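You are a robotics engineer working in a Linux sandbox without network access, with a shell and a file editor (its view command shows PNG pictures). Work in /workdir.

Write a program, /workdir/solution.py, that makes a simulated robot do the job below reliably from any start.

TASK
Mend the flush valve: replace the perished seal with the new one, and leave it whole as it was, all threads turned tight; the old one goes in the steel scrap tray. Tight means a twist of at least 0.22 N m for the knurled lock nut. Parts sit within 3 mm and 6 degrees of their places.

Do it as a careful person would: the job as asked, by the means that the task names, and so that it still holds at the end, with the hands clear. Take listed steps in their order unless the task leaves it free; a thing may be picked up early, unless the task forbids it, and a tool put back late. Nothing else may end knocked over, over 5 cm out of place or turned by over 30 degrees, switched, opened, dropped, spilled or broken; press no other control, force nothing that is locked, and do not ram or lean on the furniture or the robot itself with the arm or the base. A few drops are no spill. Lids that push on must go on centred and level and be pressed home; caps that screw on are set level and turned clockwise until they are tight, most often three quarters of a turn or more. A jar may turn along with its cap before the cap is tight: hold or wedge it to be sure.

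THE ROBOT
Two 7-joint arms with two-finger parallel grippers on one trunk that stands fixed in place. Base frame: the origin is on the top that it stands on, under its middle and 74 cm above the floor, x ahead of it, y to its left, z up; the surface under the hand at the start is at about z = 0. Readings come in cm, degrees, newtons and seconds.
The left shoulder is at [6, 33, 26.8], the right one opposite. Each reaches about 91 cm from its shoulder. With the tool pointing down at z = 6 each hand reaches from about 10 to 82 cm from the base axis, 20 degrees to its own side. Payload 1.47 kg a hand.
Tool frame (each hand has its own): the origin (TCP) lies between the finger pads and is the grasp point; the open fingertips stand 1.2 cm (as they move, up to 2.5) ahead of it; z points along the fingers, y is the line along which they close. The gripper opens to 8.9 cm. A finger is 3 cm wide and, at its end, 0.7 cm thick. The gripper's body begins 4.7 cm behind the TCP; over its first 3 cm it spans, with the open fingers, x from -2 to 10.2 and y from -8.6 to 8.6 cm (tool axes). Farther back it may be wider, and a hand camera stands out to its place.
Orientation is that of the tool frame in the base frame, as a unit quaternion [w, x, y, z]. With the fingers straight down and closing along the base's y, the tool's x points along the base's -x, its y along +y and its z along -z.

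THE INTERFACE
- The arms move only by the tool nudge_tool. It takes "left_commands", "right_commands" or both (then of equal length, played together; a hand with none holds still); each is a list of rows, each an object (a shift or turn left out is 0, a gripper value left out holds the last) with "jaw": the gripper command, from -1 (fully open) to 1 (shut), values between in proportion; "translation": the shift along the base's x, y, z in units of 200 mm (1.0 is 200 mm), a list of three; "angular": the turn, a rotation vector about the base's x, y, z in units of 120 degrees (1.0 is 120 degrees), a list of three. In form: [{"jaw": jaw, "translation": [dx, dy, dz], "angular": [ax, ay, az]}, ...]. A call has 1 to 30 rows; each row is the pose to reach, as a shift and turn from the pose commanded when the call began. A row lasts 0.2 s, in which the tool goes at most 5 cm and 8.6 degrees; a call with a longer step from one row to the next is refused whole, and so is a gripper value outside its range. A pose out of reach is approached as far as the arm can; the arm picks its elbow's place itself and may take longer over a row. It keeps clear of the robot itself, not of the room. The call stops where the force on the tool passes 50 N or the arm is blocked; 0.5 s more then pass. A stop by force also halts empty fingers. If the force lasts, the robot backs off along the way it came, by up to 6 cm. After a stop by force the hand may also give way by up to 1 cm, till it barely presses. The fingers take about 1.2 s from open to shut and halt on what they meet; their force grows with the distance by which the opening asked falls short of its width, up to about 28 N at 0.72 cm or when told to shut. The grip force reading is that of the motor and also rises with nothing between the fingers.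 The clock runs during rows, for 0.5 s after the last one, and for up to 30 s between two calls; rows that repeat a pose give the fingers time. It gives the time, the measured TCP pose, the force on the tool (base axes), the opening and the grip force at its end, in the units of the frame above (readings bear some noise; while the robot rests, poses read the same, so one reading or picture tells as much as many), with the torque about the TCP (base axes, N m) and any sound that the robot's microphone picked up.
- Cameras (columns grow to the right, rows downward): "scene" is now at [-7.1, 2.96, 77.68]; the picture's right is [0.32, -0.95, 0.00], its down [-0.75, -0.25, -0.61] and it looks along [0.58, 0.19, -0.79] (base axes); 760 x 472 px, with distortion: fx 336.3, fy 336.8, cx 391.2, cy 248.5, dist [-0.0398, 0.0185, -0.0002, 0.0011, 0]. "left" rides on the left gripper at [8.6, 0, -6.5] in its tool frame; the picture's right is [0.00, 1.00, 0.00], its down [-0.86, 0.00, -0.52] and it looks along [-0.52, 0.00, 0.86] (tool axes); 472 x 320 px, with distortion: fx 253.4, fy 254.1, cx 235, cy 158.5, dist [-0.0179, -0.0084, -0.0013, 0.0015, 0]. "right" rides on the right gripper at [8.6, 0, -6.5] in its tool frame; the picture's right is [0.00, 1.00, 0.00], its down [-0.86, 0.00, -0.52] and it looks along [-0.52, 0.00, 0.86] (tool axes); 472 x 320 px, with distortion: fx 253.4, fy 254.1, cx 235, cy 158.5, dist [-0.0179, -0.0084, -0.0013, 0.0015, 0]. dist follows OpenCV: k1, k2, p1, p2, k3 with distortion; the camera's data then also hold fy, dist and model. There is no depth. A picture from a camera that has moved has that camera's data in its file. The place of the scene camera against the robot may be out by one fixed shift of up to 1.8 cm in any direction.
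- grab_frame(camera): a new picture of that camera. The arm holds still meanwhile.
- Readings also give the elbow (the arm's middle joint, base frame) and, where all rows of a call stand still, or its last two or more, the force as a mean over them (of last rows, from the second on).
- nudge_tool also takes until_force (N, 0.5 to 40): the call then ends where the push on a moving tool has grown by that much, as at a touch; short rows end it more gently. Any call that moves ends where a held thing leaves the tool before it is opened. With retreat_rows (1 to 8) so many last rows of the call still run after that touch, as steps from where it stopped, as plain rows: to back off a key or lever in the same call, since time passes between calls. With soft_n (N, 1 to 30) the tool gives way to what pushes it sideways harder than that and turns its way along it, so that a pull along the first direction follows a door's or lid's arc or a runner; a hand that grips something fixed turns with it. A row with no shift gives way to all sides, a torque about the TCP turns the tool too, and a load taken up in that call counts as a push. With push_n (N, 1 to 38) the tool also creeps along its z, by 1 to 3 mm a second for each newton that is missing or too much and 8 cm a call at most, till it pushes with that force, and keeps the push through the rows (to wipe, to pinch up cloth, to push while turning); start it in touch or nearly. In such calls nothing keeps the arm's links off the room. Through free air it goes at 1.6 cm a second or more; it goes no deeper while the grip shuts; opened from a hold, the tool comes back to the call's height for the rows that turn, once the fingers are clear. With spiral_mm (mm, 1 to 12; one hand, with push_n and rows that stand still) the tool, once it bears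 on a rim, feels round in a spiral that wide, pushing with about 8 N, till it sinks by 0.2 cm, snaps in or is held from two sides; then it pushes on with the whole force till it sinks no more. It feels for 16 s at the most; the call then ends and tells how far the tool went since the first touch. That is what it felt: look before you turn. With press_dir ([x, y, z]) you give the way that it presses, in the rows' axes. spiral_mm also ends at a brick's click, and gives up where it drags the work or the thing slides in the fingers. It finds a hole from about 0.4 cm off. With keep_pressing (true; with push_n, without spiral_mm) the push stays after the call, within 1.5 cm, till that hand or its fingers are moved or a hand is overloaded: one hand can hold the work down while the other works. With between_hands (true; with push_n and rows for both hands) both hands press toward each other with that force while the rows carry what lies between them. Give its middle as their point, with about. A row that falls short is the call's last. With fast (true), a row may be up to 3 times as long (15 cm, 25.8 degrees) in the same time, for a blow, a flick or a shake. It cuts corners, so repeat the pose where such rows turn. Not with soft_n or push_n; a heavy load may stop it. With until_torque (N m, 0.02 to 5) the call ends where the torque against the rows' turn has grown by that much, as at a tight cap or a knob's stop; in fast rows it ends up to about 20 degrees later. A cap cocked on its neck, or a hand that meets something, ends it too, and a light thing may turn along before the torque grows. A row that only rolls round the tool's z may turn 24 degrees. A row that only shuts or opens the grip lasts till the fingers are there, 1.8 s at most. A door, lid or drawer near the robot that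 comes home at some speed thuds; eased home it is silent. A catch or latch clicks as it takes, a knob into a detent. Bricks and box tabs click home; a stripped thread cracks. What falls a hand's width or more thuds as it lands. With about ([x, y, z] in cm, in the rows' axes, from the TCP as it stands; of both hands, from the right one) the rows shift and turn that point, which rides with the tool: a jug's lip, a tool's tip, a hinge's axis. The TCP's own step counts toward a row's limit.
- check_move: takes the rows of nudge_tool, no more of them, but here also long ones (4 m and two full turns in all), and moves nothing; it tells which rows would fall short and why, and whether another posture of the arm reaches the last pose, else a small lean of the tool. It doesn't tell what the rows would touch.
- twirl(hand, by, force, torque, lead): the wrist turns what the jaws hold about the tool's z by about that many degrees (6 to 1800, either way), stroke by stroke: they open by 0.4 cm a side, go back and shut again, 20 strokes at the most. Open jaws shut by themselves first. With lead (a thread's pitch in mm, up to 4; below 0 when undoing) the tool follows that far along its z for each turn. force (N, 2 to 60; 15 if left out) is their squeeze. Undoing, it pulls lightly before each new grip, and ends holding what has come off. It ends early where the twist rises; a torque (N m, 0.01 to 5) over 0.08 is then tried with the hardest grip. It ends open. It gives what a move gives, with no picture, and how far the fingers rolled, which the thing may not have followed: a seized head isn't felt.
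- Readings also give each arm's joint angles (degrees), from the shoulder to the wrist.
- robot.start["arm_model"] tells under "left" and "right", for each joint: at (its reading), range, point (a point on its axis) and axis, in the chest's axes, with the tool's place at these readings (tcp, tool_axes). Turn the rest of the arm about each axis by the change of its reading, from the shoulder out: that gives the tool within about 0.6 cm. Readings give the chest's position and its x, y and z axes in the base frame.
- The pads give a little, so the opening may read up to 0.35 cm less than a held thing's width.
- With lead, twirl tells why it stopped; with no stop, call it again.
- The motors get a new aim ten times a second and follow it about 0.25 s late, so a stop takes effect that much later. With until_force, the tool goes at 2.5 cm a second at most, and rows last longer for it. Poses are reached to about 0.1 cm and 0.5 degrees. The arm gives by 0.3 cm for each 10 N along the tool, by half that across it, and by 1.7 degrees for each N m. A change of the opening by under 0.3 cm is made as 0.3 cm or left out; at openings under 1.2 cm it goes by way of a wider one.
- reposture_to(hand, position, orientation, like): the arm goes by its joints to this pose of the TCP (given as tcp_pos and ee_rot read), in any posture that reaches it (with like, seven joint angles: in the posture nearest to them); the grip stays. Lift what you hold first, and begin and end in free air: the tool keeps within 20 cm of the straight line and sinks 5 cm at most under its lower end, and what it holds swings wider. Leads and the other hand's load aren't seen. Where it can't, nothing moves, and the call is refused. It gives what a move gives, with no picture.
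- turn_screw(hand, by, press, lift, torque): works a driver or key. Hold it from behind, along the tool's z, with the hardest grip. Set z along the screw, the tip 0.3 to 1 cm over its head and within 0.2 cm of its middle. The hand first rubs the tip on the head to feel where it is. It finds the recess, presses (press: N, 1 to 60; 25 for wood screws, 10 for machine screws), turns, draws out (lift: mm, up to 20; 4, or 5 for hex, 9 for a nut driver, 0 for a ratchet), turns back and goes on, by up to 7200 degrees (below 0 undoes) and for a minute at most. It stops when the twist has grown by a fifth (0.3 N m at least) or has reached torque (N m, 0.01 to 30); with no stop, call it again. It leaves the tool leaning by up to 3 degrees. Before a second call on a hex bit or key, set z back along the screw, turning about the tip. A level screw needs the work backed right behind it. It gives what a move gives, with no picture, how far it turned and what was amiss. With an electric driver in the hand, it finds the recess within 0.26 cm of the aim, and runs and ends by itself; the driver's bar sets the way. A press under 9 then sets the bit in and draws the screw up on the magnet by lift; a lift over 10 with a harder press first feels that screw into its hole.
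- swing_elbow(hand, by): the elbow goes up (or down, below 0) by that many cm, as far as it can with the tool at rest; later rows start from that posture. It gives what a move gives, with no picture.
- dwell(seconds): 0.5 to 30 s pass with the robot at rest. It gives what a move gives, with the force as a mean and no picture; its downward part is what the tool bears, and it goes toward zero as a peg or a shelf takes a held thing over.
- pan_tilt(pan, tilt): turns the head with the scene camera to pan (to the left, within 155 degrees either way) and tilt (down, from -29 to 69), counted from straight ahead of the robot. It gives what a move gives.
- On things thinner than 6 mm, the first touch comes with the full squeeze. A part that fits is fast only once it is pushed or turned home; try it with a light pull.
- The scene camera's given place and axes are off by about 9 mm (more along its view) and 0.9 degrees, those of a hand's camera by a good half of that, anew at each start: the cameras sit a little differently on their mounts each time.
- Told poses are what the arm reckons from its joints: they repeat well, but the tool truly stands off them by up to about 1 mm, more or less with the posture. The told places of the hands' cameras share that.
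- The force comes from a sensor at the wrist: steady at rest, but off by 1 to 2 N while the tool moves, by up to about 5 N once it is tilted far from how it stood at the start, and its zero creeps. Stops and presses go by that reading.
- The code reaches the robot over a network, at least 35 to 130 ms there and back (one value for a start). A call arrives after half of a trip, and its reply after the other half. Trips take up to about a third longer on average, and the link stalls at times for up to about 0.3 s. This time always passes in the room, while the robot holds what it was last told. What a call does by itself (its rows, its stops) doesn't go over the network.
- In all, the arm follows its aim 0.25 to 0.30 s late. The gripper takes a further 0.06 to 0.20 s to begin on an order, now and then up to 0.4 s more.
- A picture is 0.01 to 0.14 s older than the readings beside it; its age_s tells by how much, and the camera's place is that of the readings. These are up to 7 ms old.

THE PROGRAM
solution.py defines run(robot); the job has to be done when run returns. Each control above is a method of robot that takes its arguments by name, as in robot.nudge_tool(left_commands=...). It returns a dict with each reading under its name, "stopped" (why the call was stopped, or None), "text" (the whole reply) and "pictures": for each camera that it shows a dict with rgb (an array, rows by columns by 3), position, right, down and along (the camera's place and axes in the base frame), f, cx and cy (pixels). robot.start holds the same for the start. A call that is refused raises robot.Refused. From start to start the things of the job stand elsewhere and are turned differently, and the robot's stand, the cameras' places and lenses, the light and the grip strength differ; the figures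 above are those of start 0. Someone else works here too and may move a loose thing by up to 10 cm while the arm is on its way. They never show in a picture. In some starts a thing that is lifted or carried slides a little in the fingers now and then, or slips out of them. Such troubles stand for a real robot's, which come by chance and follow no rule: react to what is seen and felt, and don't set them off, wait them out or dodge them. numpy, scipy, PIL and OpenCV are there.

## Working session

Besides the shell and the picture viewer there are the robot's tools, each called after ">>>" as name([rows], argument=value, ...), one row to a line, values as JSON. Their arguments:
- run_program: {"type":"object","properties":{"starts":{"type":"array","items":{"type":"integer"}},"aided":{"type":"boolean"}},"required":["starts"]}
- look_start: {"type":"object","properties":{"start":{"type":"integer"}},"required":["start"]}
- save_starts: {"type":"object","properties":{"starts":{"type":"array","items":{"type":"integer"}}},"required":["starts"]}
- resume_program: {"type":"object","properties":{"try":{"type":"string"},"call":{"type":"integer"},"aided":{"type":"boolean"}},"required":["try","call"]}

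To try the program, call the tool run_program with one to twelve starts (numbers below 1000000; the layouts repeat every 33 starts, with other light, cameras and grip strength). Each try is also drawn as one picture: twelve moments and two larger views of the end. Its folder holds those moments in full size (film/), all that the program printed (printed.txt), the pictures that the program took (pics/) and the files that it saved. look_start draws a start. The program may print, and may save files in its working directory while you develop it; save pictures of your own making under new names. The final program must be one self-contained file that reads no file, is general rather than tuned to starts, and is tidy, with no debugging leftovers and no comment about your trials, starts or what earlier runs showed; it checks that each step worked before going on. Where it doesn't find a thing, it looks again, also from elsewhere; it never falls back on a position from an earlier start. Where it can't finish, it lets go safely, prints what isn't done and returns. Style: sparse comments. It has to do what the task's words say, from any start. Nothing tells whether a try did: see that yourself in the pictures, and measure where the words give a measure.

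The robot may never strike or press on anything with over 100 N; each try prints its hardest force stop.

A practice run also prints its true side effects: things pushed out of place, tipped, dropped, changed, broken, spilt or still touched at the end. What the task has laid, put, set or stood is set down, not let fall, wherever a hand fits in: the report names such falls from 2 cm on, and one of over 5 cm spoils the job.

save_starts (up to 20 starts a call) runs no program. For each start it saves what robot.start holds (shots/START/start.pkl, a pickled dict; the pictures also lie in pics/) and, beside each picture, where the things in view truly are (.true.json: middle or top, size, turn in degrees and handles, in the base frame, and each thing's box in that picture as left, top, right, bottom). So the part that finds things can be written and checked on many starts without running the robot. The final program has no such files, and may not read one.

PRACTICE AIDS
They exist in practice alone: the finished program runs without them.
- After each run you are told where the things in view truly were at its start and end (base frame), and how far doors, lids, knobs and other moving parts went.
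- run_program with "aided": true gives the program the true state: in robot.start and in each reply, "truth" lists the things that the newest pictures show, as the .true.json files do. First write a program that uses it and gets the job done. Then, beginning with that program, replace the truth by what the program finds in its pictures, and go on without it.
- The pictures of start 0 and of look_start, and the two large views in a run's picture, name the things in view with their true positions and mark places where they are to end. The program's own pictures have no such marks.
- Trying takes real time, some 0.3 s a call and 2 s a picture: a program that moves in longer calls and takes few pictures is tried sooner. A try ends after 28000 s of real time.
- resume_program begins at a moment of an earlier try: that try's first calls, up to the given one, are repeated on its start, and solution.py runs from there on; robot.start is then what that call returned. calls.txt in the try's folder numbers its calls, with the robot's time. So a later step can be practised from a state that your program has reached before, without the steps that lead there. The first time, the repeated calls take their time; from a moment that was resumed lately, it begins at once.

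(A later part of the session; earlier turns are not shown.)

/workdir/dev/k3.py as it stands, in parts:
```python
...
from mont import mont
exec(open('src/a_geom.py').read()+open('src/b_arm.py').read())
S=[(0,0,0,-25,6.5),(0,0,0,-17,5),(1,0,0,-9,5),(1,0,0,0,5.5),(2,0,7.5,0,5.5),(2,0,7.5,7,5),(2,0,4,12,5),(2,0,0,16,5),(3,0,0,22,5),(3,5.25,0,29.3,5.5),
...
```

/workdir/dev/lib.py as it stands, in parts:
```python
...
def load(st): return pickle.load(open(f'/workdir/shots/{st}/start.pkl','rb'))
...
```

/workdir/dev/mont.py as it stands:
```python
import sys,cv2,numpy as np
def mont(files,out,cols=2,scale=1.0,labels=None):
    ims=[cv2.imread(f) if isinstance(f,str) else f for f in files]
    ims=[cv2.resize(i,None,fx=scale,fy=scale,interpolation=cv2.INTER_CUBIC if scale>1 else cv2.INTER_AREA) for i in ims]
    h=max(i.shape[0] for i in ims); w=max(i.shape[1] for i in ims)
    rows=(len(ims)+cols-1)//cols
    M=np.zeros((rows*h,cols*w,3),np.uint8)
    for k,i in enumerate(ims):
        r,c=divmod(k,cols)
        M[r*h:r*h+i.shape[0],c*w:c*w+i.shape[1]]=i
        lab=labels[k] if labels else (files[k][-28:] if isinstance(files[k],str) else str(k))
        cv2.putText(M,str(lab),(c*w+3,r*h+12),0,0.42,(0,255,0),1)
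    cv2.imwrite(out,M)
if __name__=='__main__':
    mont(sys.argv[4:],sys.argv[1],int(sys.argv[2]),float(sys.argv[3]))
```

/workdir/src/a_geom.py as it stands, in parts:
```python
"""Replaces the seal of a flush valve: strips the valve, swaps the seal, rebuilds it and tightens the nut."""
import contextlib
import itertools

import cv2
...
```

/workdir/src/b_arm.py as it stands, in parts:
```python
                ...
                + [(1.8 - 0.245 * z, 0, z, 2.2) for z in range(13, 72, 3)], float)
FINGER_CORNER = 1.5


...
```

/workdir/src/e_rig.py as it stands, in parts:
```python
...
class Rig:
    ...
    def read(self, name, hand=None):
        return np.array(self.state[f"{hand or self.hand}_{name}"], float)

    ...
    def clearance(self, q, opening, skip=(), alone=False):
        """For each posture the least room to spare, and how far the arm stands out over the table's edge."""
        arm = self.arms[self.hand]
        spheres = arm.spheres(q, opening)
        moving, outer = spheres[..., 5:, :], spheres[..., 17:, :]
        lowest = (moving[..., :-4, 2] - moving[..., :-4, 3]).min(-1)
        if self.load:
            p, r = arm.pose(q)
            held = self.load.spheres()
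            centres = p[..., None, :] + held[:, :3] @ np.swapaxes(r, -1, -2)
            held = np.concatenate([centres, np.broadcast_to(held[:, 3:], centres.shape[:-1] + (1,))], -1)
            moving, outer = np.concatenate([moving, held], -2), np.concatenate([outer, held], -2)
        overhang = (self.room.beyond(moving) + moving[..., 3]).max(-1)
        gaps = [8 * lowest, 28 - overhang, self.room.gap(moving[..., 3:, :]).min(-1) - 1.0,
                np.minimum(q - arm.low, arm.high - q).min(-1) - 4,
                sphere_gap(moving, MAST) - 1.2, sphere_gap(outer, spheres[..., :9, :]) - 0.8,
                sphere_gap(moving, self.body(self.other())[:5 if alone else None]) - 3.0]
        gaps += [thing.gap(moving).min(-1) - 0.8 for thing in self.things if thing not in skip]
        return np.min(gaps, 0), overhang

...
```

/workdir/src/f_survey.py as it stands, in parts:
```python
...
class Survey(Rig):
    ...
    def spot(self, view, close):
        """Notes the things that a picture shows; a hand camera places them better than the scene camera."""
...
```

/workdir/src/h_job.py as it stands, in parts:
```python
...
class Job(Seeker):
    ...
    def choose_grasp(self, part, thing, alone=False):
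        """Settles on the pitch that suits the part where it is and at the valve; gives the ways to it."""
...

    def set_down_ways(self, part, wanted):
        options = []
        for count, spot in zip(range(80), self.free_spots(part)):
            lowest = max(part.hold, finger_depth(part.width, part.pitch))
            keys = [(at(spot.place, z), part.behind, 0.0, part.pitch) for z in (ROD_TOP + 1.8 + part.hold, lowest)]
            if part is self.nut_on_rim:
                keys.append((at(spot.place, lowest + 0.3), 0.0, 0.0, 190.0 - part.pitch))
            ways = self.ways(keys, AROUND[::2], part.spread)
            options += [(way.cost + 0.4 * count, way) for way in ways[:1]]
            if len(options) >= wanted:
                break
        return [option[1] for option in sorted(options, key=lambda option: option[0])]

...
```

```bash
cd /workdir && ls runs | tail -12 && cat dev/log.py | head -120 && grep -n -i "refus" runs/028*7/log.txt | head -30
```

```text
027_start0
027_start1
027_start11
027_start4
028_start1
028_start13
028_start16
028_start2
028_start3
028_start5
028_start7
028_start8


import pickle, sys, time, traceback, os
REPLAY = None
DROP = None
UPTO = None


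class Logger:
    SHORT = {'flush valve base': 'base', 'new seal': 'new', 'overflow tube': 'tube', 'valve housing': 'hous',
             'knurled lock nut': 'nut', 'perished seal': 'old', 'scrap': 'tray', 'seal board': 'board'}

    def __init__(s, robot):
        s.r, s.Refused, s.start = robot, robot.Refused, robot.start
        s.record, s.old, s.truth, s.job = [], [], {}, None
        s.file = open('log.txt', 'w')
        if REPLAY:
            s.start, old = pickle.load(open(REPLAY[0], 'rb'))
            s.old = old[:REPLAY[1]]
        s.state = dict(s.start)
        s.cpu = time.process_time()
        s.note(s.start)

    def say(s, *a):
        print(*a, file=s.file, flush=True)

    def note(s, rep):
        t = rep.get('truth') or []
        if isinstance(t, dict): t = t.get('things', [])
        out = []
        for x in t:
            n = s.SHORT.get(x['name'])
            if n:
                v = (x.get('centre') or x.get('top'), x.get('yaw'), x.get('tilt'))
                if s.truth.get(n) != v: out.append(f'{n}{v[0]}/{v[1]}' + (f'/tilt{v[2]}' if v[2] else ''))
                s.truth[n] = v
        if out: s.say('      TRUE', *out)

    def inject(s, name, kw, names):
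        "practice only: let go of the load in mid-carry"
        j = s.job
        if not DROP or not j or not j.load or name not in ('nudge_tool', 'reposture_to'): return None
        if not hasattr(j, 'drops'):
            j.drops, j.rng = [], np.random.default_rng(int(abs(sum(s.start['right_joint angles']) + s.start['pictures']['scene']['cx']) * 100) + DROP.get('seed', 0))
        part, h = j.load, j.hand
        chance = DROP.get(part.name.split()[0], 0) * (1.0 if name == 'reposture_to' else 0.3)
        if j.drops.count(part.name) >= DROP.get('each', 1) or len(j.drops) >= DROP.get('most', 3) or j.rng.uniform() > chance: return None
        u = j.rng.uniform(0.1, 0.9)
        if name == 'reposture_to':
            q = j.posture() + u * (np.array(kw['like']) - j.posture())
            p, r = j.arms[h].pose(q)
            try: s.r.reposture_to(hand=h, position=p.tolist(), orientation=to_quat(r), like=q.tolist())
            except s.Refused: return None
        else:
            rows = kw[h + '_commands']
            if 'until_force' in kw or len(rows) < 2 or norm(np.array(rows[-1]['translation'])) < 0.15: return None
            s.r.nudge_tool(**{h + '_commands': rows[:max(1, int(u * len(rows)))]})
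        j.drops.append(part.name)
        s.r.nudge_tool(**{h + '_commands': [{'jaw': 1 - 2 * (part.width + 1.0) / 8.9}] * 4})
        rep = s.r.nudge_tool(**{h + '_commands': [{'jaw': 1.0}]})
        rep['stopped'] = 'the held thing left the tool'
        s.say('    ! INJECTED DROP', part.name)
        print('! drop', part.name, 'at', len(s.record) + 1, names[0], np.round(rep[h + '_tcp_pos']))
        return rep

    def __getattr__(s, name):
        def call(**kw):
            cpu = time.process_time() - s.cpu
            names = [f.name for f in traceback.extract_stack()[:-1]]
            names = [n for n in names[names.index('mend') + 1 if 'mend' in names else 0:] if n not in ('call', 'rows', 'shift')]
            n = len(s.record)
            try:
                if n < len(s.old):
                    assert s.old[n][0] == name, (n, name, s.old[n][0])
                    rep = s.old[n][2]
                    if isinstance(rep, str): raise s.Refused(rep)
                else:
                    rep = s.inject(name, kw, names) or getattr(s.r, name)(**kw)
            except s.Refused as e:
                s.record.append((name, kw, str(e)))
                s.say(n + 1, '.'.join(names), 'REFUSED', str(e)[:300])
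                s.cpu = time.process_time()
                raise
            s.record.append((name, kw, rep))
            s.state.update(rep)
            h = kw.get('hand') or ('left' if 'left_commands' in kw else 'right' if 'right_commands' in kw else kw.get('camera'))
            line = f"{n + 1} t={s.state['time']:.1f}" + (f' cpu={cpu:.1f}' if cpu > 0.3 else '') + ' ' + '.'.join(names)
            if name in ('nudge_tool', 'reposture_to'):
                g = lambda k, f: '[' + ' '.join(f % v for v in s.state[h + '_' + k]) + ']'
                line += f" {h[0].upper()} p{g('tcp_pos', '%.2f')} az{azimuth_of(from_quat(s.state[h + '_ee_rot'])):.0f} F{g('force', '%.1f')} Mz{s.state[h + '_moment'][2]:.3f} w{s.state[h + '_opening']:.2f}"
                if name == 'reposture_to': line += f" q{g('joint angles', '%.0f')}"
            elif h: line += ' ' + h
            extra = [l for l in rep['text'].split('\n') if l.strip() and not l.startswith(('left', 'right', 'chest', 'head', 'time', 'hardest', 'stops so'))]
            if name != 'grab_frame' and extra: line += ' >> ' + ' | '.join(extra)[:200]
            s.say(line)
            s.note(rep)
            s.cpu = time.process_time()
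            return rep
        return call


def traced(name, show):
    inner = getattr(Job, name)

    def outer(self, *a, **k):
        r = inner(self, *a, **k)
        self.robot.say('    *', name, show(self, r, *a))
        return r
    outer.__code__ = outer.__code__.replace(co_name='call')
    setattr(Job, name, outer)


R2 = lambda v: None if v is None else np.round(v, 2).tolist()
traced('locate', lambda j, r, t, *a: (t.name, r, R2(t.place)))
traced('spot', lambda j, r, *a: [(t.name[:5], round(float(b), 2), R2(t.place)) for t, b in j.score.items()])
traced('measure_valve', lambda j, r, *a: (R2(j.valve.place), R2(j.mounts[j.hand])))
traced('choose_arm', lambda j, r, *a: j.hand)
traced('sightings', lambda j, r, *a: [(round(float(b), 2), np.round(p, 1).tolist()) for b, p in r[:3]])
traced('fit_part', lambda j, r, *a: (round(float(r[0]), 2), R2(r[1]), r[2]))
traced('slanted_grasps', lambda j, r, *a: [(round(float(o[0])), round(float(o[1].azimuth)), round(float(o[3][0]))) for o in sorted(r, key=lambda o: o[0])[:4]])
266:164 recover.hunt.close_views.enter.travel REFUSED it found no way there; nothing moved
268:166 recover.hunt.close_views.enter.travel REFUSED it found no way there; nothing moved
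270:168 recover.hunt.close_views.enter.travel REFUSED it found no way there; nothing moved
272:170 recover.hunt.close_views.enter.travel REFUSED it found no way there; nothing moved
274:172 recover.hunt.close_views.enter.travel REFUSED it found no way there; nothing moved
275:173 recover.hunt.close_views.enter.travel REFUSED it found no way there; nothing moved
276:174 recover.hunt.close_views.enter.travel REFUSED it found no way there; nothing moved
277:175 recover.hunt.close_views.enter.travel REFUSED it found no way there; nothing moved
278:176 recover.hunt.close_views.enter.travel REFUSED it found no way there; nothing moved
280:178 recover.hunt.close_views.enter.travel REFUSED it found no way there; nothing moved
282:180 recover.hunt.close_views.enter.travel REFUSED it found no way there; nothing moved
283:181 recover.hunt.close_views.enter.travel REFUSED it found no way there; nothing moved
284:182 recover.hunt.close_views.enter.travel REFUSED it found no way there; nothing moved
286:184 recover.hunt.close_views.enter.travel REFUSED it found no way there; nothing moved
287:185 recover.hunt.close_views.enter.travel REFUSED it found no way there; nothing moved
288:186 recover.hunt.close_views.enter.travel REFUSED it found no way there; nothing moved
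289:187 recover.hunt.close_views.enter.travel REFUSED it found no way there; nothing moved
293:191 recover.hunt.close_views.enter.travel REFUSED it found no way there; nothing moved
295:193 recover.hunt.close_views.enter.travel REFUSED it found no way there; nothing moved
296:194 recover.hunt.close_views.enter.travel REFUSED it found no way there; nothing moved
306:201 recover.hunt.close_views.enter.travel REFUSED it found no way there; nothing moved
308:203 recover.hunt.close_views.enter.travel REFUSED it found no way there; nothing moved
311:206 recover.hunt.close_views.enter.travel REFUSED it found no way there; nothing moved
313:208 recover.hunt.close_views.enter.travel REFUSED it found no way there; nothing moved
315:210 recover.hunt.close_views.enter.travel REFUSED it found no way there; nothing moved
317:212 recover.hunt.close_views.enter.travel REFUSED it found no way there; nothing moved
319:214 recover.hunt.close_views.enter.travel REFUSED it found no way there; nothing moved
321:216 recover.hunt.close_views.enter.travel REFUSED it found no way there; nothing moved
323:218 recover.hunt.close_views.enter.travel REFUSED it found no way there; nothing moved
324:219 recover.hunt.close_views.enter.travel REFUSED it found no way there; nothing moved
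```

```bash
cd /workdir && cat > /tmp/ref.py <<'E'
import pickle,sys,glob,numpy as np
exec(open('/workdir/dev/lib.py').read()) if 0 else None
import importlib.util
src=''.join(open(f).read() for f in sorted(glob.glob('/workdir/src/[a-z]_*.py')))
exec(src)
np.set_printoptions(precision=1,suppress=True,linewidth=200)
tot=0;ref=0
for d in sorted(glob.glob('/workdir/runs/02[5-8]_start*')):
    try: start,rec=pickle.load(open(d+'/replay.pkl','rb'))
    except Exception as e: continue
    st=dict(start); n=0;shown=0
    for i,(name,kw,rep) in enumerate(rec):
        if name=='reposture_to':
            tot+=1
            if isinstance(rep,str):
                ref+=1;n+=1
                h=kw['hand']
                if shown<(8 if 'start7' in d else 2):
                    shown+=1
                    print(d[-12:],i+1,h,'from',np.array(st[h+'_tcp_pos']),np.array(st[h+'_joint angles']).round(),'to',np.array(kw['position']),np.array(kw['like']).round(),rep[:50])
        if not isinstance(rep,str): st.update(rep)
    if n: print('  ',d,n)
print(tot,ref)
E
python3 /tmp/ref.py; sed -n 255,266p runs/028_start7/log.txt | cut -c1-260
```

```text
/025_start10 113 left from [45.5  7.2 19.6] [ 44. -12. -12. 146.  61.  18.  97.] to [74.9 24.7 17. ] [ 16.  51.  -0.  55. -31.  77. -81.] it found no way there; nothing moved
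   /workdir/runs/025_start10 1
/025_start11 115 left from [63.5  2.3 24.4] [18. 31.  2. 77. 28. 69. -7.] to [78.  11.8 17. ] [  20.   43.    0.   74.  -26.   41. -129.] it found no way there; nothing moved
/025_start11 116 left from [63.5  2.3 24.4] [18. 31.  2. 77. 28. 69. -7.] to [78.  11.8 17. ] [   6.   45.   21.   72.  -45.   47. -120.] it found no way there; nothing moved
   /workdir/runs/025_start11 6
/025_start16 115 left from [46.8 20.1 19.6] [ 18. -12. -15. 143.  51.  48.  73.] to [79.2 23.7 17. ] [ 16.  57.   0.  47. -31.  71. -96.] it found no way there; nothing moved
   /workdir/runs/025_start16 1
s/026_start7 180 right from [ -6.6 -15.4  45.4] [  88.  -46.   12.  115. -163.  -77.  135.] to [-7.5 -4.1 77.5] [107. -55.   3. 123. -90.  14.  75.] it found no way there; nothing moved
   /workdir/runs/026_start7 1
s/027_start1 178 left from [11.8 56.1 14. ] [-104.  -34.   -5.  167.   39.   66.   50.] to [21.9 27.1 51.7] [-22. -62.   8. 113.  17. 110.  80.] it found no way there; nothing moved
   /workdir/runs/027_start1 1
s/028_start2 125 left from [66.8 26.3 20.2] [ 8. 29. -2. 82.  1. 69. 10.] to [60.8 15.2 34.7] [   5.   54.  -25.   57.   96.  134. -112.] it found no way there; nothing moved
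s/028_start2 174 left from [48.5 25.9 19.6] [  7. -13.  16. 144. -51.  44. -76.] to [76.  18.5 17. ] [ 2. 57. -0. 46. 31. 78. 86.] it found no way there; nothing moved
   /workdir/runs/028_start2 3
s/028_start3 196 left from [14.3 -2.1 19.1] [ 75.  15.   5. 106.  -4.  99.  -4.] to [16.  -4.5 26.9] [  51.    4.   -0.  114.   38.   98. -136.] it found no way there; nothing moved
   /workdir/runs/028_start3 1
s/028_start7 164 right from [ 23. -50.  38.] [-44. -56.  -1. 137.  -1.  87.   1.] to [ 15.9 -39.7  18. ] [-34. -89.   0. 175.  -0.  94. -64.] it found no way there; nothing moved
s/028_start7 166 right from [ 19.1 -43.8  28.4] [-38. -73.  -0. 156.  -1.  90. -31.] to [ 15.9 -39.7  18. ] [-34. -89.   0. 175.  -0.  94. -64.] it found no way there; nothing moved
s/028_start7 168 right from [ 17.3 -41.5  23.3] [-36. -81.  -0. 166.  -0.  92. -48.] to [ 15.9 -39.7  18. ] [-34. -89.   0. 175.  -0.  94. -64.] it found no way there; nothing moved
s/028_start7 170 right from [ 23.2 -50.9  34.7] [-44. -81.  10. 162.  -9.  64.  67.] to [ 15.9 -39.7  18. ] [-34. -89.  -0. 175.  -0.  94. 116.] it found no way there; nothing moved
s/028_start7 172 right from [ 19.7 -46.4  25.3] [-39. -85.   5. 168.  -4.  79.  92.] to [ 15.9 -39.7  18. ] [-34. -89.  -0. 175.  -0.  94. 116.] it found no way there; nothing moved
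s/028_start7 173 right from [ 19.7 -46.4  25.3] [-39. -85.   5. 168.  -4.  79.  92.] to [ 17.9 -43.2  21.3] [-37. -87.   3. 172.  -2.  87. 104.] it found no way there; nothing moved
s/028_start7 174 right from [ 19.7 -46.4  25.3] [-39. -85.   5. 168.  -4.  79.  92.] to [ 15.9 -39.7  18. ] [-34. -89.   0. 175.  -0.  94.  56.] it found no way there; nothing moved
s/028_start7 175 right from [ 19.7 -46.4  25.3] [-39. -85.   5. 168.  -4.  79.  92.] to [ 17.9 -43.2  21.3] [-37. -87.   3. 172.  -2.  87.  74.] it found no way there; nothing moved
   /workdir/runs/028_start7 92
1416 106
157 t=240.9 cpu=0.4 set_aside.travel R p[20.64 -37.72 26.59] az158 F[-0.1 0.5 -0.4] Mz0.030 w2.37 q[-3 -56 -11 150 -5 99 14]
      TRUE tube[20.3, -37.5, 22.6]/169.0/tilt1
    ! INJECTED DROP overflow tube
158 t=245.8 set_aside.travel R p[12.97 -47.46 26.50] az119 F[-0.1 0.5 0.0] Mz0.020 w0.00 q[-43 -55 -14 150 -8 98 11]
      TRUE tube[15.8, -40.1, 2.0]/164.0/tilt92
159 t=247.4 recover.grip R p[12.97 -47.46 26.49] az119 F[0.0 0.4 -0.3] Mz0.020 w4.37
160 t=248.2 recover.go_to_height.move R p[12.96 -47.45 30.03] az119 F[0.0 0.3 -0.2] Mz0.000 w4.37
161 t=249.8 recover.grip R p[12.98 -47.46 30.02] az119 F[0.2 0.4 -0.4] Mz0.010 w8.88
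162 t=251.2 recover.hunt.scout.travel R p[22.97 -50.00 38.01] az135 F[-0.2 0.5 -0.1] Mz0.000 w8.88 q[-44 -56 -1 137 -1 87 1]
163 t=251.2 recover.hunt.scout.look right
    * sightings [(0.65, [15.9, -39.7, 2.2, -80.4, 29.3]), (0.53, [13.4, -40.3, 2.2, -41.9, -75.4]), (0.52, [15.2, -44.1, 2.2, 89.6, -9.0])]
164 recover.hunt.close_views.enter.travel REFUSED it found no way there; nothing moved
```

```bash
cd /workdir && python3 - <<'E'
import re
def sub(f,a,b):
    s=open(f).read(); assert s.count(a)==1,(f,a,s.count(a)); open(f,'w').write(s.replace(a,b))
sub('src/e_rig.py',"np.minimum(q - arm.low, arm.high - q).min(-1) - 4,","np.minimum(q - arm.low, arm.high - q).min(-1) - 4, ELBOW_FOLD - q[..., 3],")
sub('src/b_arm.py',"FINGER_CORNER = 1.5\n","FINGER_CORNER, ELBOW_FOLD = 1.5, 168.0\n")
sub('src/a_geom.py',"import contextlib\n","import contextlib\nimport copy\n")
sub('src/h_job.py','''    def set_down_ways(self, part, wanted):
''','''    def can_take_from(self, part, spot):
        twin, load, self.load = copy.copy(part), self.load, None
        twin.place, twin.shape = spot.place, spot.shape
        ways = self.choose_grasp(twin, twin)
        self.load = load
        return bool(ways)

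    def set_down_ways(self, part, wanted):
''')
sub('src/h_job.py','''            options += [(way.cost + 0.4 * count, way) for way in ways[:1]]
''','''            if ways and (part.pitch in part.pitches or part is self.nut_on_rim or self.can_take_from(part, spot)):
                options.append((ways[0].cost + 0.4 * count, ways[0]))
''')
E
sed -n 120,200p dev/log.py; dev/build.sh dev/log.py
```

```text
traced('slanted_grasps', lambda j, r, *a: [(round(float(o[0])), round(float(o[1].azimuth)), round(float(o[3][0]))) for o in sorted(r, key=lambda o: o[0])[:4]])
traced('touch_down', lambda j, r, p, *a: (R2(r), 'pitch', R2(p.pitch), 'hold', R2(p.hold)))
real_init = Job.__init__


def logged_init(self, robot):
    real_init(self, robot)
    if isinstance(robot, Logger): robot.job = self


Job.__init__ = logged_init
real_run, real_calibrate = run, calibrate


def run(robot):
    log = Logger(robot)

    def calibrate(views, shape, place):
        r = real_calibrate(views, shape, place)
        log.say('    * calibrate', R2(place), '->', R2(r[0]), round(r[1], 3), R2(views[0].mount))
        return r
    globals()['calibrate'] = calibrate
    if UPTO:
        inner = getattr(Job, UPTO)

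        def stop(self, *a):
            inner(self, *a)
            raise SystemExit
        setattr(Job, UPTO, stop)
    t0 = time.time()
    try:
        real_run(log)
    except SystemExit:
        print('stopped after', UPTO)
    except Exception:
        print(traceback.format_exc()[-1500:])
        log.say(traceback.format_exc())
    finally:
        print('calls', len(log.record), 'sim', log.state['time'], 'real', round(time.time() - t0))
        pickle.dump((log.start, log.record), open('replay.pkl', 'wb'))
2051 solution.py
```

>>> run_program(starts=[14,18,19,20,21,22,23,24,25,28,30,31], aided=true)

```text
start 14: the program ran to its end; ended at 397 s after 243 calls; force stops 0; side effects: none; picture: runs/029_start14/film.png
truly, at the start (base frame, cm): flush valve base middle [45.3, 18.9, 8.1], turned -155.0 degrees; new seal middle [22.6, 14.1, 2.3], turned -145.0 degrees; overflow tube middle [45.3, 18.9, 8.2], turned -155.0 degrees; valve float middle [45.3, 18.9, 6.0], turned -155.0 degrees; valve housing middle [45.3, 18.9, 7.8], turned -155.0 degrees; knurled lock nut middle [45.3, 18.9, 15.2], turned -155.0 degrees; perished seal middle [45.3, 18.9, 3.5], turned -155.0 degrees; scrap top [79.1, 11.2, 0.4], turned -179.0 degrees; valve leaflet middle [52.0, -14.9, 13.3], turned 174.0 degrees; seal board middle [22.6, 14.1, 1.4], turned -145.0 degrees
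truly, at the end (base frame, cm): flush valve base middle [45.4, 19.1, 8.1], turned -148.0 degrees; new seal middle [45.4, 19.2, 3.5], turned -53.0 degrees; valve float middle [45.4, 19.1, 6.0], turned -147.0 degrees; valve housing middle [45.5, 19.2, 7.8], turned -148.0 degrees; knurled lock nut middle [45.4, 19.1, 15.2], turned -23.0 degrees; perished seal middle [79.2, 11.3, 0.7], turned -120.0 degrees; scrap top [79.2, 11.2, 0.4], turned -179.0 degrees; valve leaflet middle [52.0, -14.9, 13.3], turned 174.0 degrees; seal board middle [22.6, 14.2, 1.4], turned -145.0 degrees
The seal is replaced and the lock nut is tight.
calls 243 sim 397.4 real 815

start 18: the program ran to its end; ended at 21 s after 17 calls; force stops 0; side effects: none; picture: runs/029_start18/film.png
truly, at the start (base frame, cm): flush valve base middle [7.3, -18.4, 8.1], turned -124.0 degrees; new seal middle [0.8, -54.0, 2.3], turned -98.0 degrees; valve housing middle [7.3, -18.4, 7.8], turned -124.0 degrees; knurled lock nut middle [7.3, -18.4, 15.2], turned -124.0 degrees; scrap top [11.9, 12.7, 0.4], turned -115.0 degrees; valve leaflet middle [41.3, -27.3, 13.3], turned -70.0 degrees; purple towel middle [35.8, 17.2, 1.8], its own corners [[33.6, 24.0, 0.3], [26.6, 9.3, 0.3], [47.6, 7.5, 0.3], [35.6, 22.7, 4.8]], 32% lying open; small t-shirt middle [37.8, -61.1, 3.2], its own corners (two of the hem, then the upper outer ends) [[29.9, -61.5, 0.1], [37.1, -60.7, 0.1], [42.7, -70.9, 0.1], [32.3, -53.4, 0.1]], the middle of its top edge [46.2, -63.3, 0.5], 21% lying open; steel scrap tray middle [11.9, 12.7, 1.4], turned -115.0 degrees
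truly, at the end (base frame, cm): flush valve base middle [7.3, -18.4, 8.1], turned -124.0 degrees; new seal middle [0.8, -54.0, 2.3], turned -98.0 degrees; overflow tube middle [7.3, -18.4, 8.2], turned -124.0 degrees; valve float middle [7.3, -18.4, 6.0], turned -124.0 degrees; valve housing middle [7.3, -18.4, 7.8], turned -124.0 degrees; knurled lock nut middle [7.3, -18.4, 15.2], turned -124.0 degrees; perished seal middle [7.3, -18.4, 3.5], turned -124.0 degrees; scrap top [11.9, 12.7, 0.4], turned -115.0 degrees; valve leaflet middle [41.3, -27.3, 13.3], turned -70.0 degrees; seal board middle [0.8, -54.0, 1.4], turned -98.0 degrees
Stopped: neither arm has a clear way to the valve, the new seal and the tray
Not done: take off the lock nut; take off the housing; take off the overflow tube; lay the perished seal in the scrap tray; put on the new seal; put on the overflow tube; put on the housing; screw the lock nut on tight
calls 17 sim 20.6 real 43

start 19: the program ran to its end; ended at 26 s after 19 calls; force stops 0; side effects: none; picture: runs/029_start19/film.png
truly, at the start (base frame, cm): flush valve base middle [16.7, -21.9, 8.1], turned -47.0 degrees; valve housing middle [16.7, -21.9, 7.8], turned -47.0 degrees; knurled lock nut middle [16.7, -21.9, 15.2], turned -47.0 degrees; perished seal middle [16.7, -21.9, 3.5], turned -47.0 degrees; scrap top [7.8, 14.4, 0.4], turned -119.0 degrees; small t-shirt middle [42.8, -56.1, 3.2], its own corners (two of the hem, then the upper outer ends) [[34.9, -56.5, 0.1], [42.1, -55.7, 0.1], [47.7, -65.9, 0.1], [37.3, -48.4, 0.1]], the middle of its top edge [51.2, -58.3, 0.5], 21% lying open; valve leaflet middle [46.0, -22.0, 13.3], turned -87.0 degrees; purple towel middle [40.8, 22.3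, 1.8], its own corners [[38.6, 29.0, 0.3], [31.6, 14.3, 0.3], [52.6, 12.5, 0.3], [40.6, 27.7, 4.8]], 32% lying open; seal board middle [8.3, -47.5, 1.4], turned -127.0 degrees
truly, at the end (base frame, cm): flush valve base middle [16.7, -21.9, 8.1], turned -47.0 degrees; new seal middle [8.3, -47.5, 2.3], turned -127.0 degrees; overflow tube middle [16.7, -21.9, 8.2], turned -47.0 degrees; valve housing middle [16.7, -21.9, 7.8], turned -47.0 degrees; knurled lock nut middle [16.7, -21.9, 15.2], turned -47.0 degrees; perished seal middle [16.7, -21.9, 3.5], turned -47.0 degrees; steel scrap tray middle [7.8, 14.4, 1.4], turned -119.0 degrees; seal board middle [8.3, -47.5, 1.4], turned -127.0 degrees
Stopped: neither arm has a clear way to the valve, the new seal and the tray
Not done: take off the lock nut; take off the housing; take off the overflow tube; lay the perished seal in the scrap tray; put on the new seal; put on the overflow tube; put on the housing; screw the lock nut on tight
calls 19 sim 25.9 real 47

start 20: the program ran to its end; ended at 24 s after 16 calls; force stops 0; side effects: none; picture: runs/029_start20/film.png
truly, at the start (base frame, cm): flush valve base middle [23.9, -28.8, 8.1], turned -81.0 degrees; valve housing middle [23.9, -28.8, 7.8], turned -81.0 degrees; knurled lock nut middle [23.9, -28.8, 15.2], turned -81.0 degrees; perished seal middle [23.9, -28.8, 3.5], turned -81.0 degrees; scrap top [21.0, 8.5, 0.4], turned -84.0 degrees; valve leaflet middle [47.2, -21.4, 13.3], turned -86.0 degrees; small t-shirt middle [42.8, -56.1, 3.2], its own corners (two of the hem, then the upper outer ends) [[34.9, -56.5, 0.1], [42.1, -55.7, 0.1], [47.7, -65.9, 0.1], [37.3, -48.4, 0.1]], the middle of its top edge [51.2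, -58.3, 0.5], 21% lying open; purple towel middle [40.8, 22.2, 1.8], its own corners [[38.6, 29.0, 0.3], [31.6, 14.3, 0.3], [52.6, 12.5, 0.3], [40.6, 27.7, 4.8]], 32% lying open; steel scrap tray middle [21.0, 8.5, 1.4], turned -84.0 degrees
truly, at the end (base frame, cm): flush valve base middle [23.9, -28.8, 8.1], turned -81.0 degrees; new seal middle [13.1, -48.3, 2.3], turned -73.0 degrees; overflow tube middle [23.9, -28.8, 8.2], turned -81.0 degrees; valve float middle [23.9, -28.8, 6.0], turned -81.0 degrees; valve housing middle [23.9, -28.8, 7.8], turned -81.0 degrees; knurled lock nut middle [23.9, -28.8, 15.2], turned -81.0 degrees; perished seal middle [23.9, -28.8, 3.5], turned -81.0 degrees; scrap top [21.0, 8.5, 0.4], turned -84.0 degrees; steel scrap tray middle [21.0, 8.5, 1.4], turned -84.0 degrees
Stopped: neither arm has a clear way to the valve, the new seal and the tray
Not done: take off the lock nut; take off the housing; take off the overflow tube; lay the perished seal in the scrap tray; put on the new seal; put on the overflow tube; put on the housing; screw the lock nut on tight
calls 16 sim 24.4 real 45

start 21: the program ran to its end; ended at 23 s after 17 calls; force stops 0; side effects: none; picture: runs/029_start21/film.png
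truly, at the start (base frame, cm): flush valve base middle [22.2, -34.4, 8.1], turned -101.0 degrees; new seal middle [6.7, -45.8, 2.3], turned -85.0 degrees; overflow tube middle [22.2, -34.4, 8.2], turned -101.0 degrees; valve float middle [22.2, -34.4, 6.0], turned -101.0 degrees; valve housing middle [22.2, -34.4, 7.8], turned -101.0 degrees; perished seal middle [22.2, -34.4, 3.5], turned -101.0 degrees; scrap top [4.6, 14.5, 0.4], turned -86.0 degrees; valve leaflet middle [44.4, -18.4, 13.3], turned -84.0 degrees; purple towel middle [40.8, 22.2, 1.8], its own corners [[38.6, 29.0, 0.3], [31.6, 14.3, 0.3], [52.6, 12.5, 0.3], [40.6, 27.7, 4.8]], 32% lying open; seal board middle [6.7, -45.8, 1.4], turned -85.0 degrees
truly, at the end (base frame, cm): flush valve base middle [22.2, -34.4, 8.1], turned -101.0 degrees; new seal middle [6.7, -45.8, 2.3], turned -85.0 degrees; overflow tube middle [22.2, -34.4, 8.2], turned -101.0 degrees; valve float middle [22.2, -34.4, 6.0], turned -101.0 degrees; valve housing middle [22.2, -34.4, 7.8], turned -101.0 degrees; perished seal middle [22.2, -34.4, 3.5], turned -101.0 degrees; scrap top [4.6, 14.5, 0.4], turned -86.0 degrees; steel scrap tray middle [4.6, 14.5, 1.4], turned -86.0 degrees; seal board middle [6.7, -45.8, 1.4], turned -85.0 degrees
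Stopped: neither arm has a clear way to the valve, the new seal and the tray
Not done: take off the lock nut; take off the housing; take off the overflow tube; lay the perished seal in the scrap tray; put on the new seal; put on the overflow tube; put on the housing; screw the lock nut on tight
calls 17 sim 23.2 real 48

start 22: the program ran to its end; ended at 424 s after 239 calls; force stops 0; side effects: none; picture: runs/029_start22/film.png
truly, at the start (base frame, cm): flush valve base middle [41.1, 9.2, 8.1], turned -156.0 degrees; new seal middle [21.1, 18.9, 2.3], turned -149.0 degrees; overflow tube middle [41.1, 9.2, 8.2], turned -156.0 degrees; valve float middle [41.1, 9.2, 6.0], turned -156.0 degrees; valve housing middle [41.1, 9.2, 7.8], turned -156.0 degrees; knurled lock nut middle [41.1, 9.2, 15.2], turned -156.0 degrees; perished seal middle [41.1, 9.2, 3.5], turned -156.0 degrees; scrap top [87.2, 12.3, 0.4], turned -156.0 degrees; valve leaflet middle [53.4, -13.8, 13.3], turned -172.0 degrees; seal board middle [21.1, 18.9, 1.4], turned -149.0 degrees; small t-shirt middle [13.9, -12.8, 3.2], its own corners (two of the hem, then the upper outer ends) [[13.5, -4.9, 0.1], [14.3, -12.1, 0.1], [4.1, -17.7, 0.1], [21.6, -7.3, 0.1]], the middle of its top edge [11.7, -21.2, 0.5], 21% lying open
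truly, at the end (base frame, cm): flush valve base middle [41.3, 8.9, 8.1], turned -158.0 degrees; new seal middle [41.4, 8.9, 3.5], turned -123.0 degrees; overflow tube middle [41.4, 9.0, 8.2], turned -159.0 degrees; valve housing middle [41.4, 8.9, 7.8], turned -156.0 degrees; knurled lock nut middle [41.3, 8.9, 15.2], turned -103.0 degrees; perished seal middle [86.8, 12.4, 0.7], turned -35.0 degrees; scrap top [87.2, 12.3, 0.4], turned -156.0 degrees; valve leaflet middle [53.4, -13.8, 13.3], turned -172.0 degrees; seal board middle [21.1, 18.9, 1.4], turned -149.0 degrees; small t-shirt middle [13.9, -12.8, 3.2], its own corners (two of the hem, then the upper outer ends) [[13.5, -4.9, 0.1], [14.3, -12.1, 0.1], [4.1, -17.7, 0.1], [21.6, -7.3, 0.1]], the middle of its top edge [11.7, -21.2, 0.5], 21% lying open
The seal is replaced and the lock nut is tight.
calls 239 sim 424.0 real 772

start 23: the program ran to its end; ended at 435 s after 250 calls; force stops 0; side effects: none; picture: runs/029_start23/film.png
truly, at the start (base frame, cm): flush valve base middle [38.5, 19.5, 8.1], turned -141.0 degrees; new seal middle [22.6, 21.6, 2.3], turned -162.0 degrees; overflow tube middle [38.5, 19.5, 8.2], turned -141.0 degrees; valve float middle [38.5, 19.5, 6.0], turned -141.0 degrees; valve housing middle [38.5, 19.5, 7.8], turned -141.0 degrees; knurled lock nut middle [38.5, 19.5, 15.2], turned -141.0 degrees; perished seal middle [38.5, 19.5, 3.5], turned -141.0 degrees; scrap top [78.4, 10.3, 0.4], turned 171.0 degrees; valve leaflet middle [57.4, -16.6, 13.3], turned -175.0 degrees; seal board middle [22.6, 21.6, 1.4], turned -162.0 degrees; steel scrap tray middle [78.4, 10.3, 1.4], turned 171.0 degrees
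truly, at the end (base frame, cm): flush valve base middle [38.5, 19.7, 8.1], turned -135.0 degrees; new seal middle [38.4, 19.7, 3.5], turned -82.0 degrees; overflow tube middle [38.5, 19.7, 8.2], turned -135.0 degrees; valve float middle [38.5, 19.8, 6.0], turned -135.0 degrees; valve housing middle [38.5, 19.7, 7.8], turned -135.0 degrees; knurled lock nut middle [38.5, 19.7, 15.2], turned -122.0 degrees; perished seal middle [78.6, 10.5, 0.7], turned -93.0 degrees; scrap top [78.4, 10.3, 0.4], turned 171.0 degrees; valve leaflet middle [57.4, -16.6, 13.3], turned -175.0 degrees; seal board middle [22.6, 21.6, 1.4], turned -162.0 degrees
The seal is replaced and the lock nut is tight.
calls 250 sim 435.4 real 857

start 24: the program ran to its end; ended at 414 s after 239 calls; force stops 0; side effects: none; picture: runs/029_start24/film.png
truly, at the start (base frame, cm): flush valve base middle [45.3, 19.8, 8.1], turned -144.0 degrees; new seal middle [28.1, 29.2, 2.3], turned 144.0 degrees; overflow tube middle [45.3, 19.8, 8.2], turned -144.0 degrees; valve float middle [45.3, 19.8, 6.0], turned -144.0 degrees; valve housing middle [45.3, 19.8, 7.8], turned -144.0 degrees; knurled lock nut middle [45.3, 19.8, 15.2], turned -144.0 degrees; perished seal middle [45.3, 19.8, 3.5], turned -144.0 degrees; scrap top [81.8, 7.6, 0.4], turned 155.0 degrees; valve leaflet middle [59.7, -13.7, 13.3], turned 180.0 degrees; seal board middle [28.1, 29.2, 1.4], turned 144.0 degrees; small t-shirt middle [13.9, -12.8, 3.2], its own corners (two of the hem, then the upper outer ends) [[13.5, -4.9, 0.1], [14.3, -12.1, 0.1], [4.1, -17.7, 0.1], [21.6, -7.3, 0.1]], the middle of its top edge [11.7, -21.2, 0.5], 21% lying open
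truly, at the end (base frame, cm): flush valve base middle [45.3, 20.2, 8.1], turned -137.0 degrees; new seal middle [45.4, 20.2, 3.5], turned -165.0 degrees; overflow tube middle [45.3, 20.2, 8.2], turned -137.0 degrees; valve float middle [45.3, 20.2, 6.0], turned -137.0 degrees; valve housing middle [45.4, 20.2, 7.8], turned -137.0 degrees; knurled lock nut middle [45.3, 20.2, 15.2], turned -94.0 degrees; perished seal middle [81.7, 7.6, 0.7], turned -98.0 degrees; scrap top [81.8, 7.6, 0.4], turned 155.0 degrees; valve leaflet middle [59.7, -13.7, 13.3], turned 180.0 degrees; seal board middle [28.0, 29.2, 1.4], turned 144.0 degrees
The seal is replaced and the lock nut is tight.
calls 239 sim 414.4 real 803

start 25: the program ran to its end; ended at 22 s after 17 calls; force stops 0; side effects: none; picture: runs/029_start25/film.png
truly, at the start (base frame, cm): flush valve base middle [23.8, -30.8, 8.1], turned -50.0 degrees; new seal middle [2.1, -47.3, 2.3], turned -90.0 degrees; overflow tube middle [23.8, -30.8, 8.2], turned -50.0 degrees; valve float middle [23.8, -30.8, 6.0], turned -50.0 degrees; valve housing middle [23.8, -30.8, 7.8], turned -50.0 degrees; knurled lock nut middle [23.8, -30.8, 15.2], turned -50.0 degrees; perished seal middle [23.8, -30.8, 3.5], turned -50.0 degrees; scrap top [7.0, 13.9, 0.4], turned -97.0 degrees; small t-shirt middle [42.8, -56.1, 3.2], its own corners (two of the hem, then the upper outer ends) [[34.9, -56.5, 0.1], [42.1, -55.7, 0.1], [47.7, -65.9, 0.1], [37.3, -48.4, 0.1]], the middle of its top edge [51.2, -58.3, 0.5], 21% lying open; valve leaflet middle [45.7, -20.2, 13.3], turned -83.0 degrees; purple towel middle [40.8, 22.2, 1.8], its own corners [[38.6, 29.0, 0.3], [31.6, 14.3, 0.3], [52.6,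 12.5, 0.3], [40.6, 27.7, 4.8]], 32% lying open
truly, at the end (base frame, cm): flush valve base middle [23.8, -30.8, 8.1], turned -50.0 degrees; new seal middle [2.1, -47.3, 2.3], turned -90.0 degrees; overflow tube middle [23.8, -30.8, 8.2], turned -50.0 degrees; valve float middle [23.8, -30.8, 6.0], turned -50.0 degrees; valve housing middle [23.8, -30.8, 7.8], turned -50.0 degrees; knurled lock nut middle [23.8, -30.8, 15.2], turned -50.0 degrees; perished seal middle [23.8, -30.8, 3.5], turned -50.0 degrees; scrap top [7.0, 13.9, 0.4], turned -97.0 degrees; steel scrap tray middle [7.0, 13.9, 1.4], turned -97.0 degrees; seal board middle [2.1, -47.3, 1.4], turned -90.0 degrees
Stopped: neither arm has a clear way to the valve, the new seal and the tray
Not done: take off the lock nut; take off the housing; take off the overflow tube; lay the perished seal in the scrap tray; put on the new seal; put on the overflow tube; put on the housing; screw the lock nut on tight
calls 17 sim 22.3 real 43

start 28: the program ran to its end; ended at 408 s after 241 calls; force stops 0; side effects: none; picture: runs/029_start28/film.png
truly, at the start (base frame, cm): flush valve base middle [52.1, 12.6, 8.1], turned -104.0 degrees; new seal middle [26.8, 29.6, 2.3], turned -162.0 degrees; overflow tube middle [52.1, 12.6, 8.2], turned -104.0 degrees; valve float middle [52.1, 12.6, 6.0], turned -104.0 degrees; valve housing middle [52.1, 12.6, 7.8], turned -104.0 degrees; knurled lock nut middle [52.1, 12.6, 15.2], turned -104.0 degrees; perished seal middle [52.1, 12.6, 3.5], turned -104.0 degrees; scrap top [80.9, 13.5, 0.4], turned -147.0 degrees; valve leaflet middle [48.9, -15.0, 13.3], turned 173.0 degrees; seal board middle [26.8, 29.6, 1.4], turned -162.0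 degrees; small t-shirt middle [13.9, -12.8, 3.2], its own corners (two of the hem, then the upper outer ends) [[13.5, -4.9, 0.1], [14.3, -12.1, 0.1], [4.1, -17.7, 0.1], [21.6, -7.3, 0.1]], the middle of its top edge [11.7, -21.2, 0.5], 21% lying open
truly, at the end (base frame, cm): flush valve base middle [53.1, 11.3, 8.1], turned -145.0 degrees; new seal middle [53.0, 11.3, 3.5], turned 170.0 degrees; overflow tube middle [53.1, 11.2, 8.2], turned -145.0 degrees; valve float middle [53.1, 11.2, 6.0], turned -145.0 degrees; valve housing middle [53.1, 11.3, 7.8], turned -145.0 degrees; knurled lock nut middle [53.1, 11.3, 15.2], turned -20.0 degrees; perished seal middle [81.0, 13.6, 0.7], turned 106.0 degrees; scrap top [80.9, 13.5, 0.4], turned -147.0 degrees; valve leaflet middle [48.9, -15.0, 13.3], turned 173.0 degrees; steel scrap tray middle [80.9, 13.5, 1.4], turned -147.0 degrees; small t-shirt middle [13.9, -12.8, 3.2], its own corners (two of the hem, then the upper outer ends) [[13.5, -4.9, 0.1], [14.3, -12.1, 0.1], [4.1, -17.7, 0.1], [21.6, -7.3, 0.1]], the middle of its top edge [11.7, -21.2, 0.5], 21% lying open; seal board middle [26.8, 29.6, 1.4], turned -162.0 degrees
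The seal is replaced and the lock nut is tight.
calls 241 sim 407.7 real 789

start 30: the program ran to its end; ended at 480 s after 279 calls; force stops 0; side effects: none; picture: runs/029_start30/film.png
truly, at the start (base frame, cm): flush valve base middle [57.1, 11.1, 8.1], turned 137.0 degrees; new seal middle [26.9, 23.1, 2.3], turned 170.0 degrees; overflow tube middle [57.1, 11.1, 8.2], turned 137.0 degrees; valve float middle [57.1, 11.1, 6.0], turned 137.0 degrees; valve housing middle [57.1, 11.1, 7.8], turned 137.0 degrees; knurled lock nut middle [57.1, 11.1, 15.2], turned 137.0 degrees; perished seal middle [57.1, 11.1, 3.5], turned 137.0 degrees; scrap top [86.0, 15.1, 0.4], turned -170.0 degrees; seal board middle [26.9, 23.1, 1.4], turned 170.0 degrees; valve leaflet middle [58.5, -15.0, 13.3], turned -176.0 degrees; small t-shirt middle [13.9, -12.8, 3.2], its own corners (two of the hem, then the upper outer ends) [[13.5, -4.9, 0.1], [14.3, -12.1, 0.1], [4.1, -17.7, 0.1], [21.6, -7.3, 0.1]], the middle of its top edge [11.7, -21.2, 0.5], 21% lying open
truly, at the end (base frame, cm): flush valve base middle [56.1, 11.1, 8.1], turned 146.0 degrees; new seal middle [56.0, 11.2, 3.5], turned -167.0 degrees; valve housing middle [56.0, 11.1, 7.8], turned 144.0 degrees; knurled lock nut middle [56.1, 11.1, 15.2], turned 124.0 degrees; perished seal middle [85.7, 15.0, 0.7], turned -135.0 degrees; scrap top [86.1, 15.1, 0.4], turned -170.0 degrees; valve leaflet middle [58.5, -15.0, 13.3], turned -176.0 degrees; steel scrap tray middle [86.1, 15.1, 1.4], turned -170.0 degrees; seal board middle [26.8, 23.1, 1.4], turned 170.0 degrees
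Trying again: the overflow tube slipped out of the fingers
Trying again: the overflow tube slipped out of the fingers
The seal is replaced and the lock nut is tight.
calls 279 sim 480.2 real 939

start 31: the program ran to its end; ended at 423 s after 260 calls; force stops 0; side effects: none; picture: runs/029_start31/film.png
truly, at the start (base frame, cm): flush valve base middle [53.5, 26.9, 8.1], turned 142.0 degrees; new seal middle [26.3, 24.2, 2.3], turned -142.0 degrees; overflow tube middle [53.5, 26.9, 8.2], turned 142.0 degrees; valve float middle [53.5, 26.9, 6.0], turned 142.0 degrees; valve housing middle [53.5, 26.9, 7.8], turned 142.0 degrees; knurled lock nut middle [53.5, 26.9, 15.2], turned 142.0 degrees; perished seal middle [53.5, 26.9, 3.5], turned 142.0 degrees; scrap top [81.5, 27.4, 0.4], turned 154.0 degrees; valve leaflet middle [55.5, -16.2, 13.3], turned 175.0 degrees; seal board middle [26.3, 24.2, 1.4], turned -142.0 degrees; small t-shirt middle [13.9, -12.8, 3.2], its own corners (two of the hem, then the upper outer ends) [[13.5, -4.9, 0.1], [14.3, -12.1, 0.1], [4.1, -17.7, 0.1], [21.6, -7.3, 0.1]], the middle of its top edge [11.7, -21.2, 0.5], 21% lying open
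truly, at the end (base frame, cm): flush valve base middle [53.6, 26.9, 8.1], turned 149.0 degrees; new seal middle [53.6, 27.0, 3.5], turned -61.0 degrees; overflow tube middle [53.5, 27.0, 8.2], turned 148.0 degrees; valve float middle [53.5, 27.0, 6.0], turned 148.0 degrees; valve housing middle [53.6, 27.0, 7.8], turned 148.0 degrees; knurled lock nut middle [53.6, 26.9, 15.2], turned -121.0 degrees; perished seal middle [81.6, 27.1, 0.7], turned -107.0 degrees; scrap top [81.5, 27.4, 0.4], turned 154.0 degrees; valve leaflet middle [55.5, -16.2, 13.3], turned 175.0 degrees; candle middle [40.0, -59.0, 29.8], turned 180.0 degrees; potted plant middle [25.0, -58.0, 38.5], turned 180.0 degrees; seal board middle [26.3, 24.2, 1.4], turned -142.0 degrees; steel scrap tray middle [81.5, 27.4, 1.4], turned 154.0 degrees
The seal is replaced and the lock nut is tight.
calls 260 sim 423.2 real 835
```

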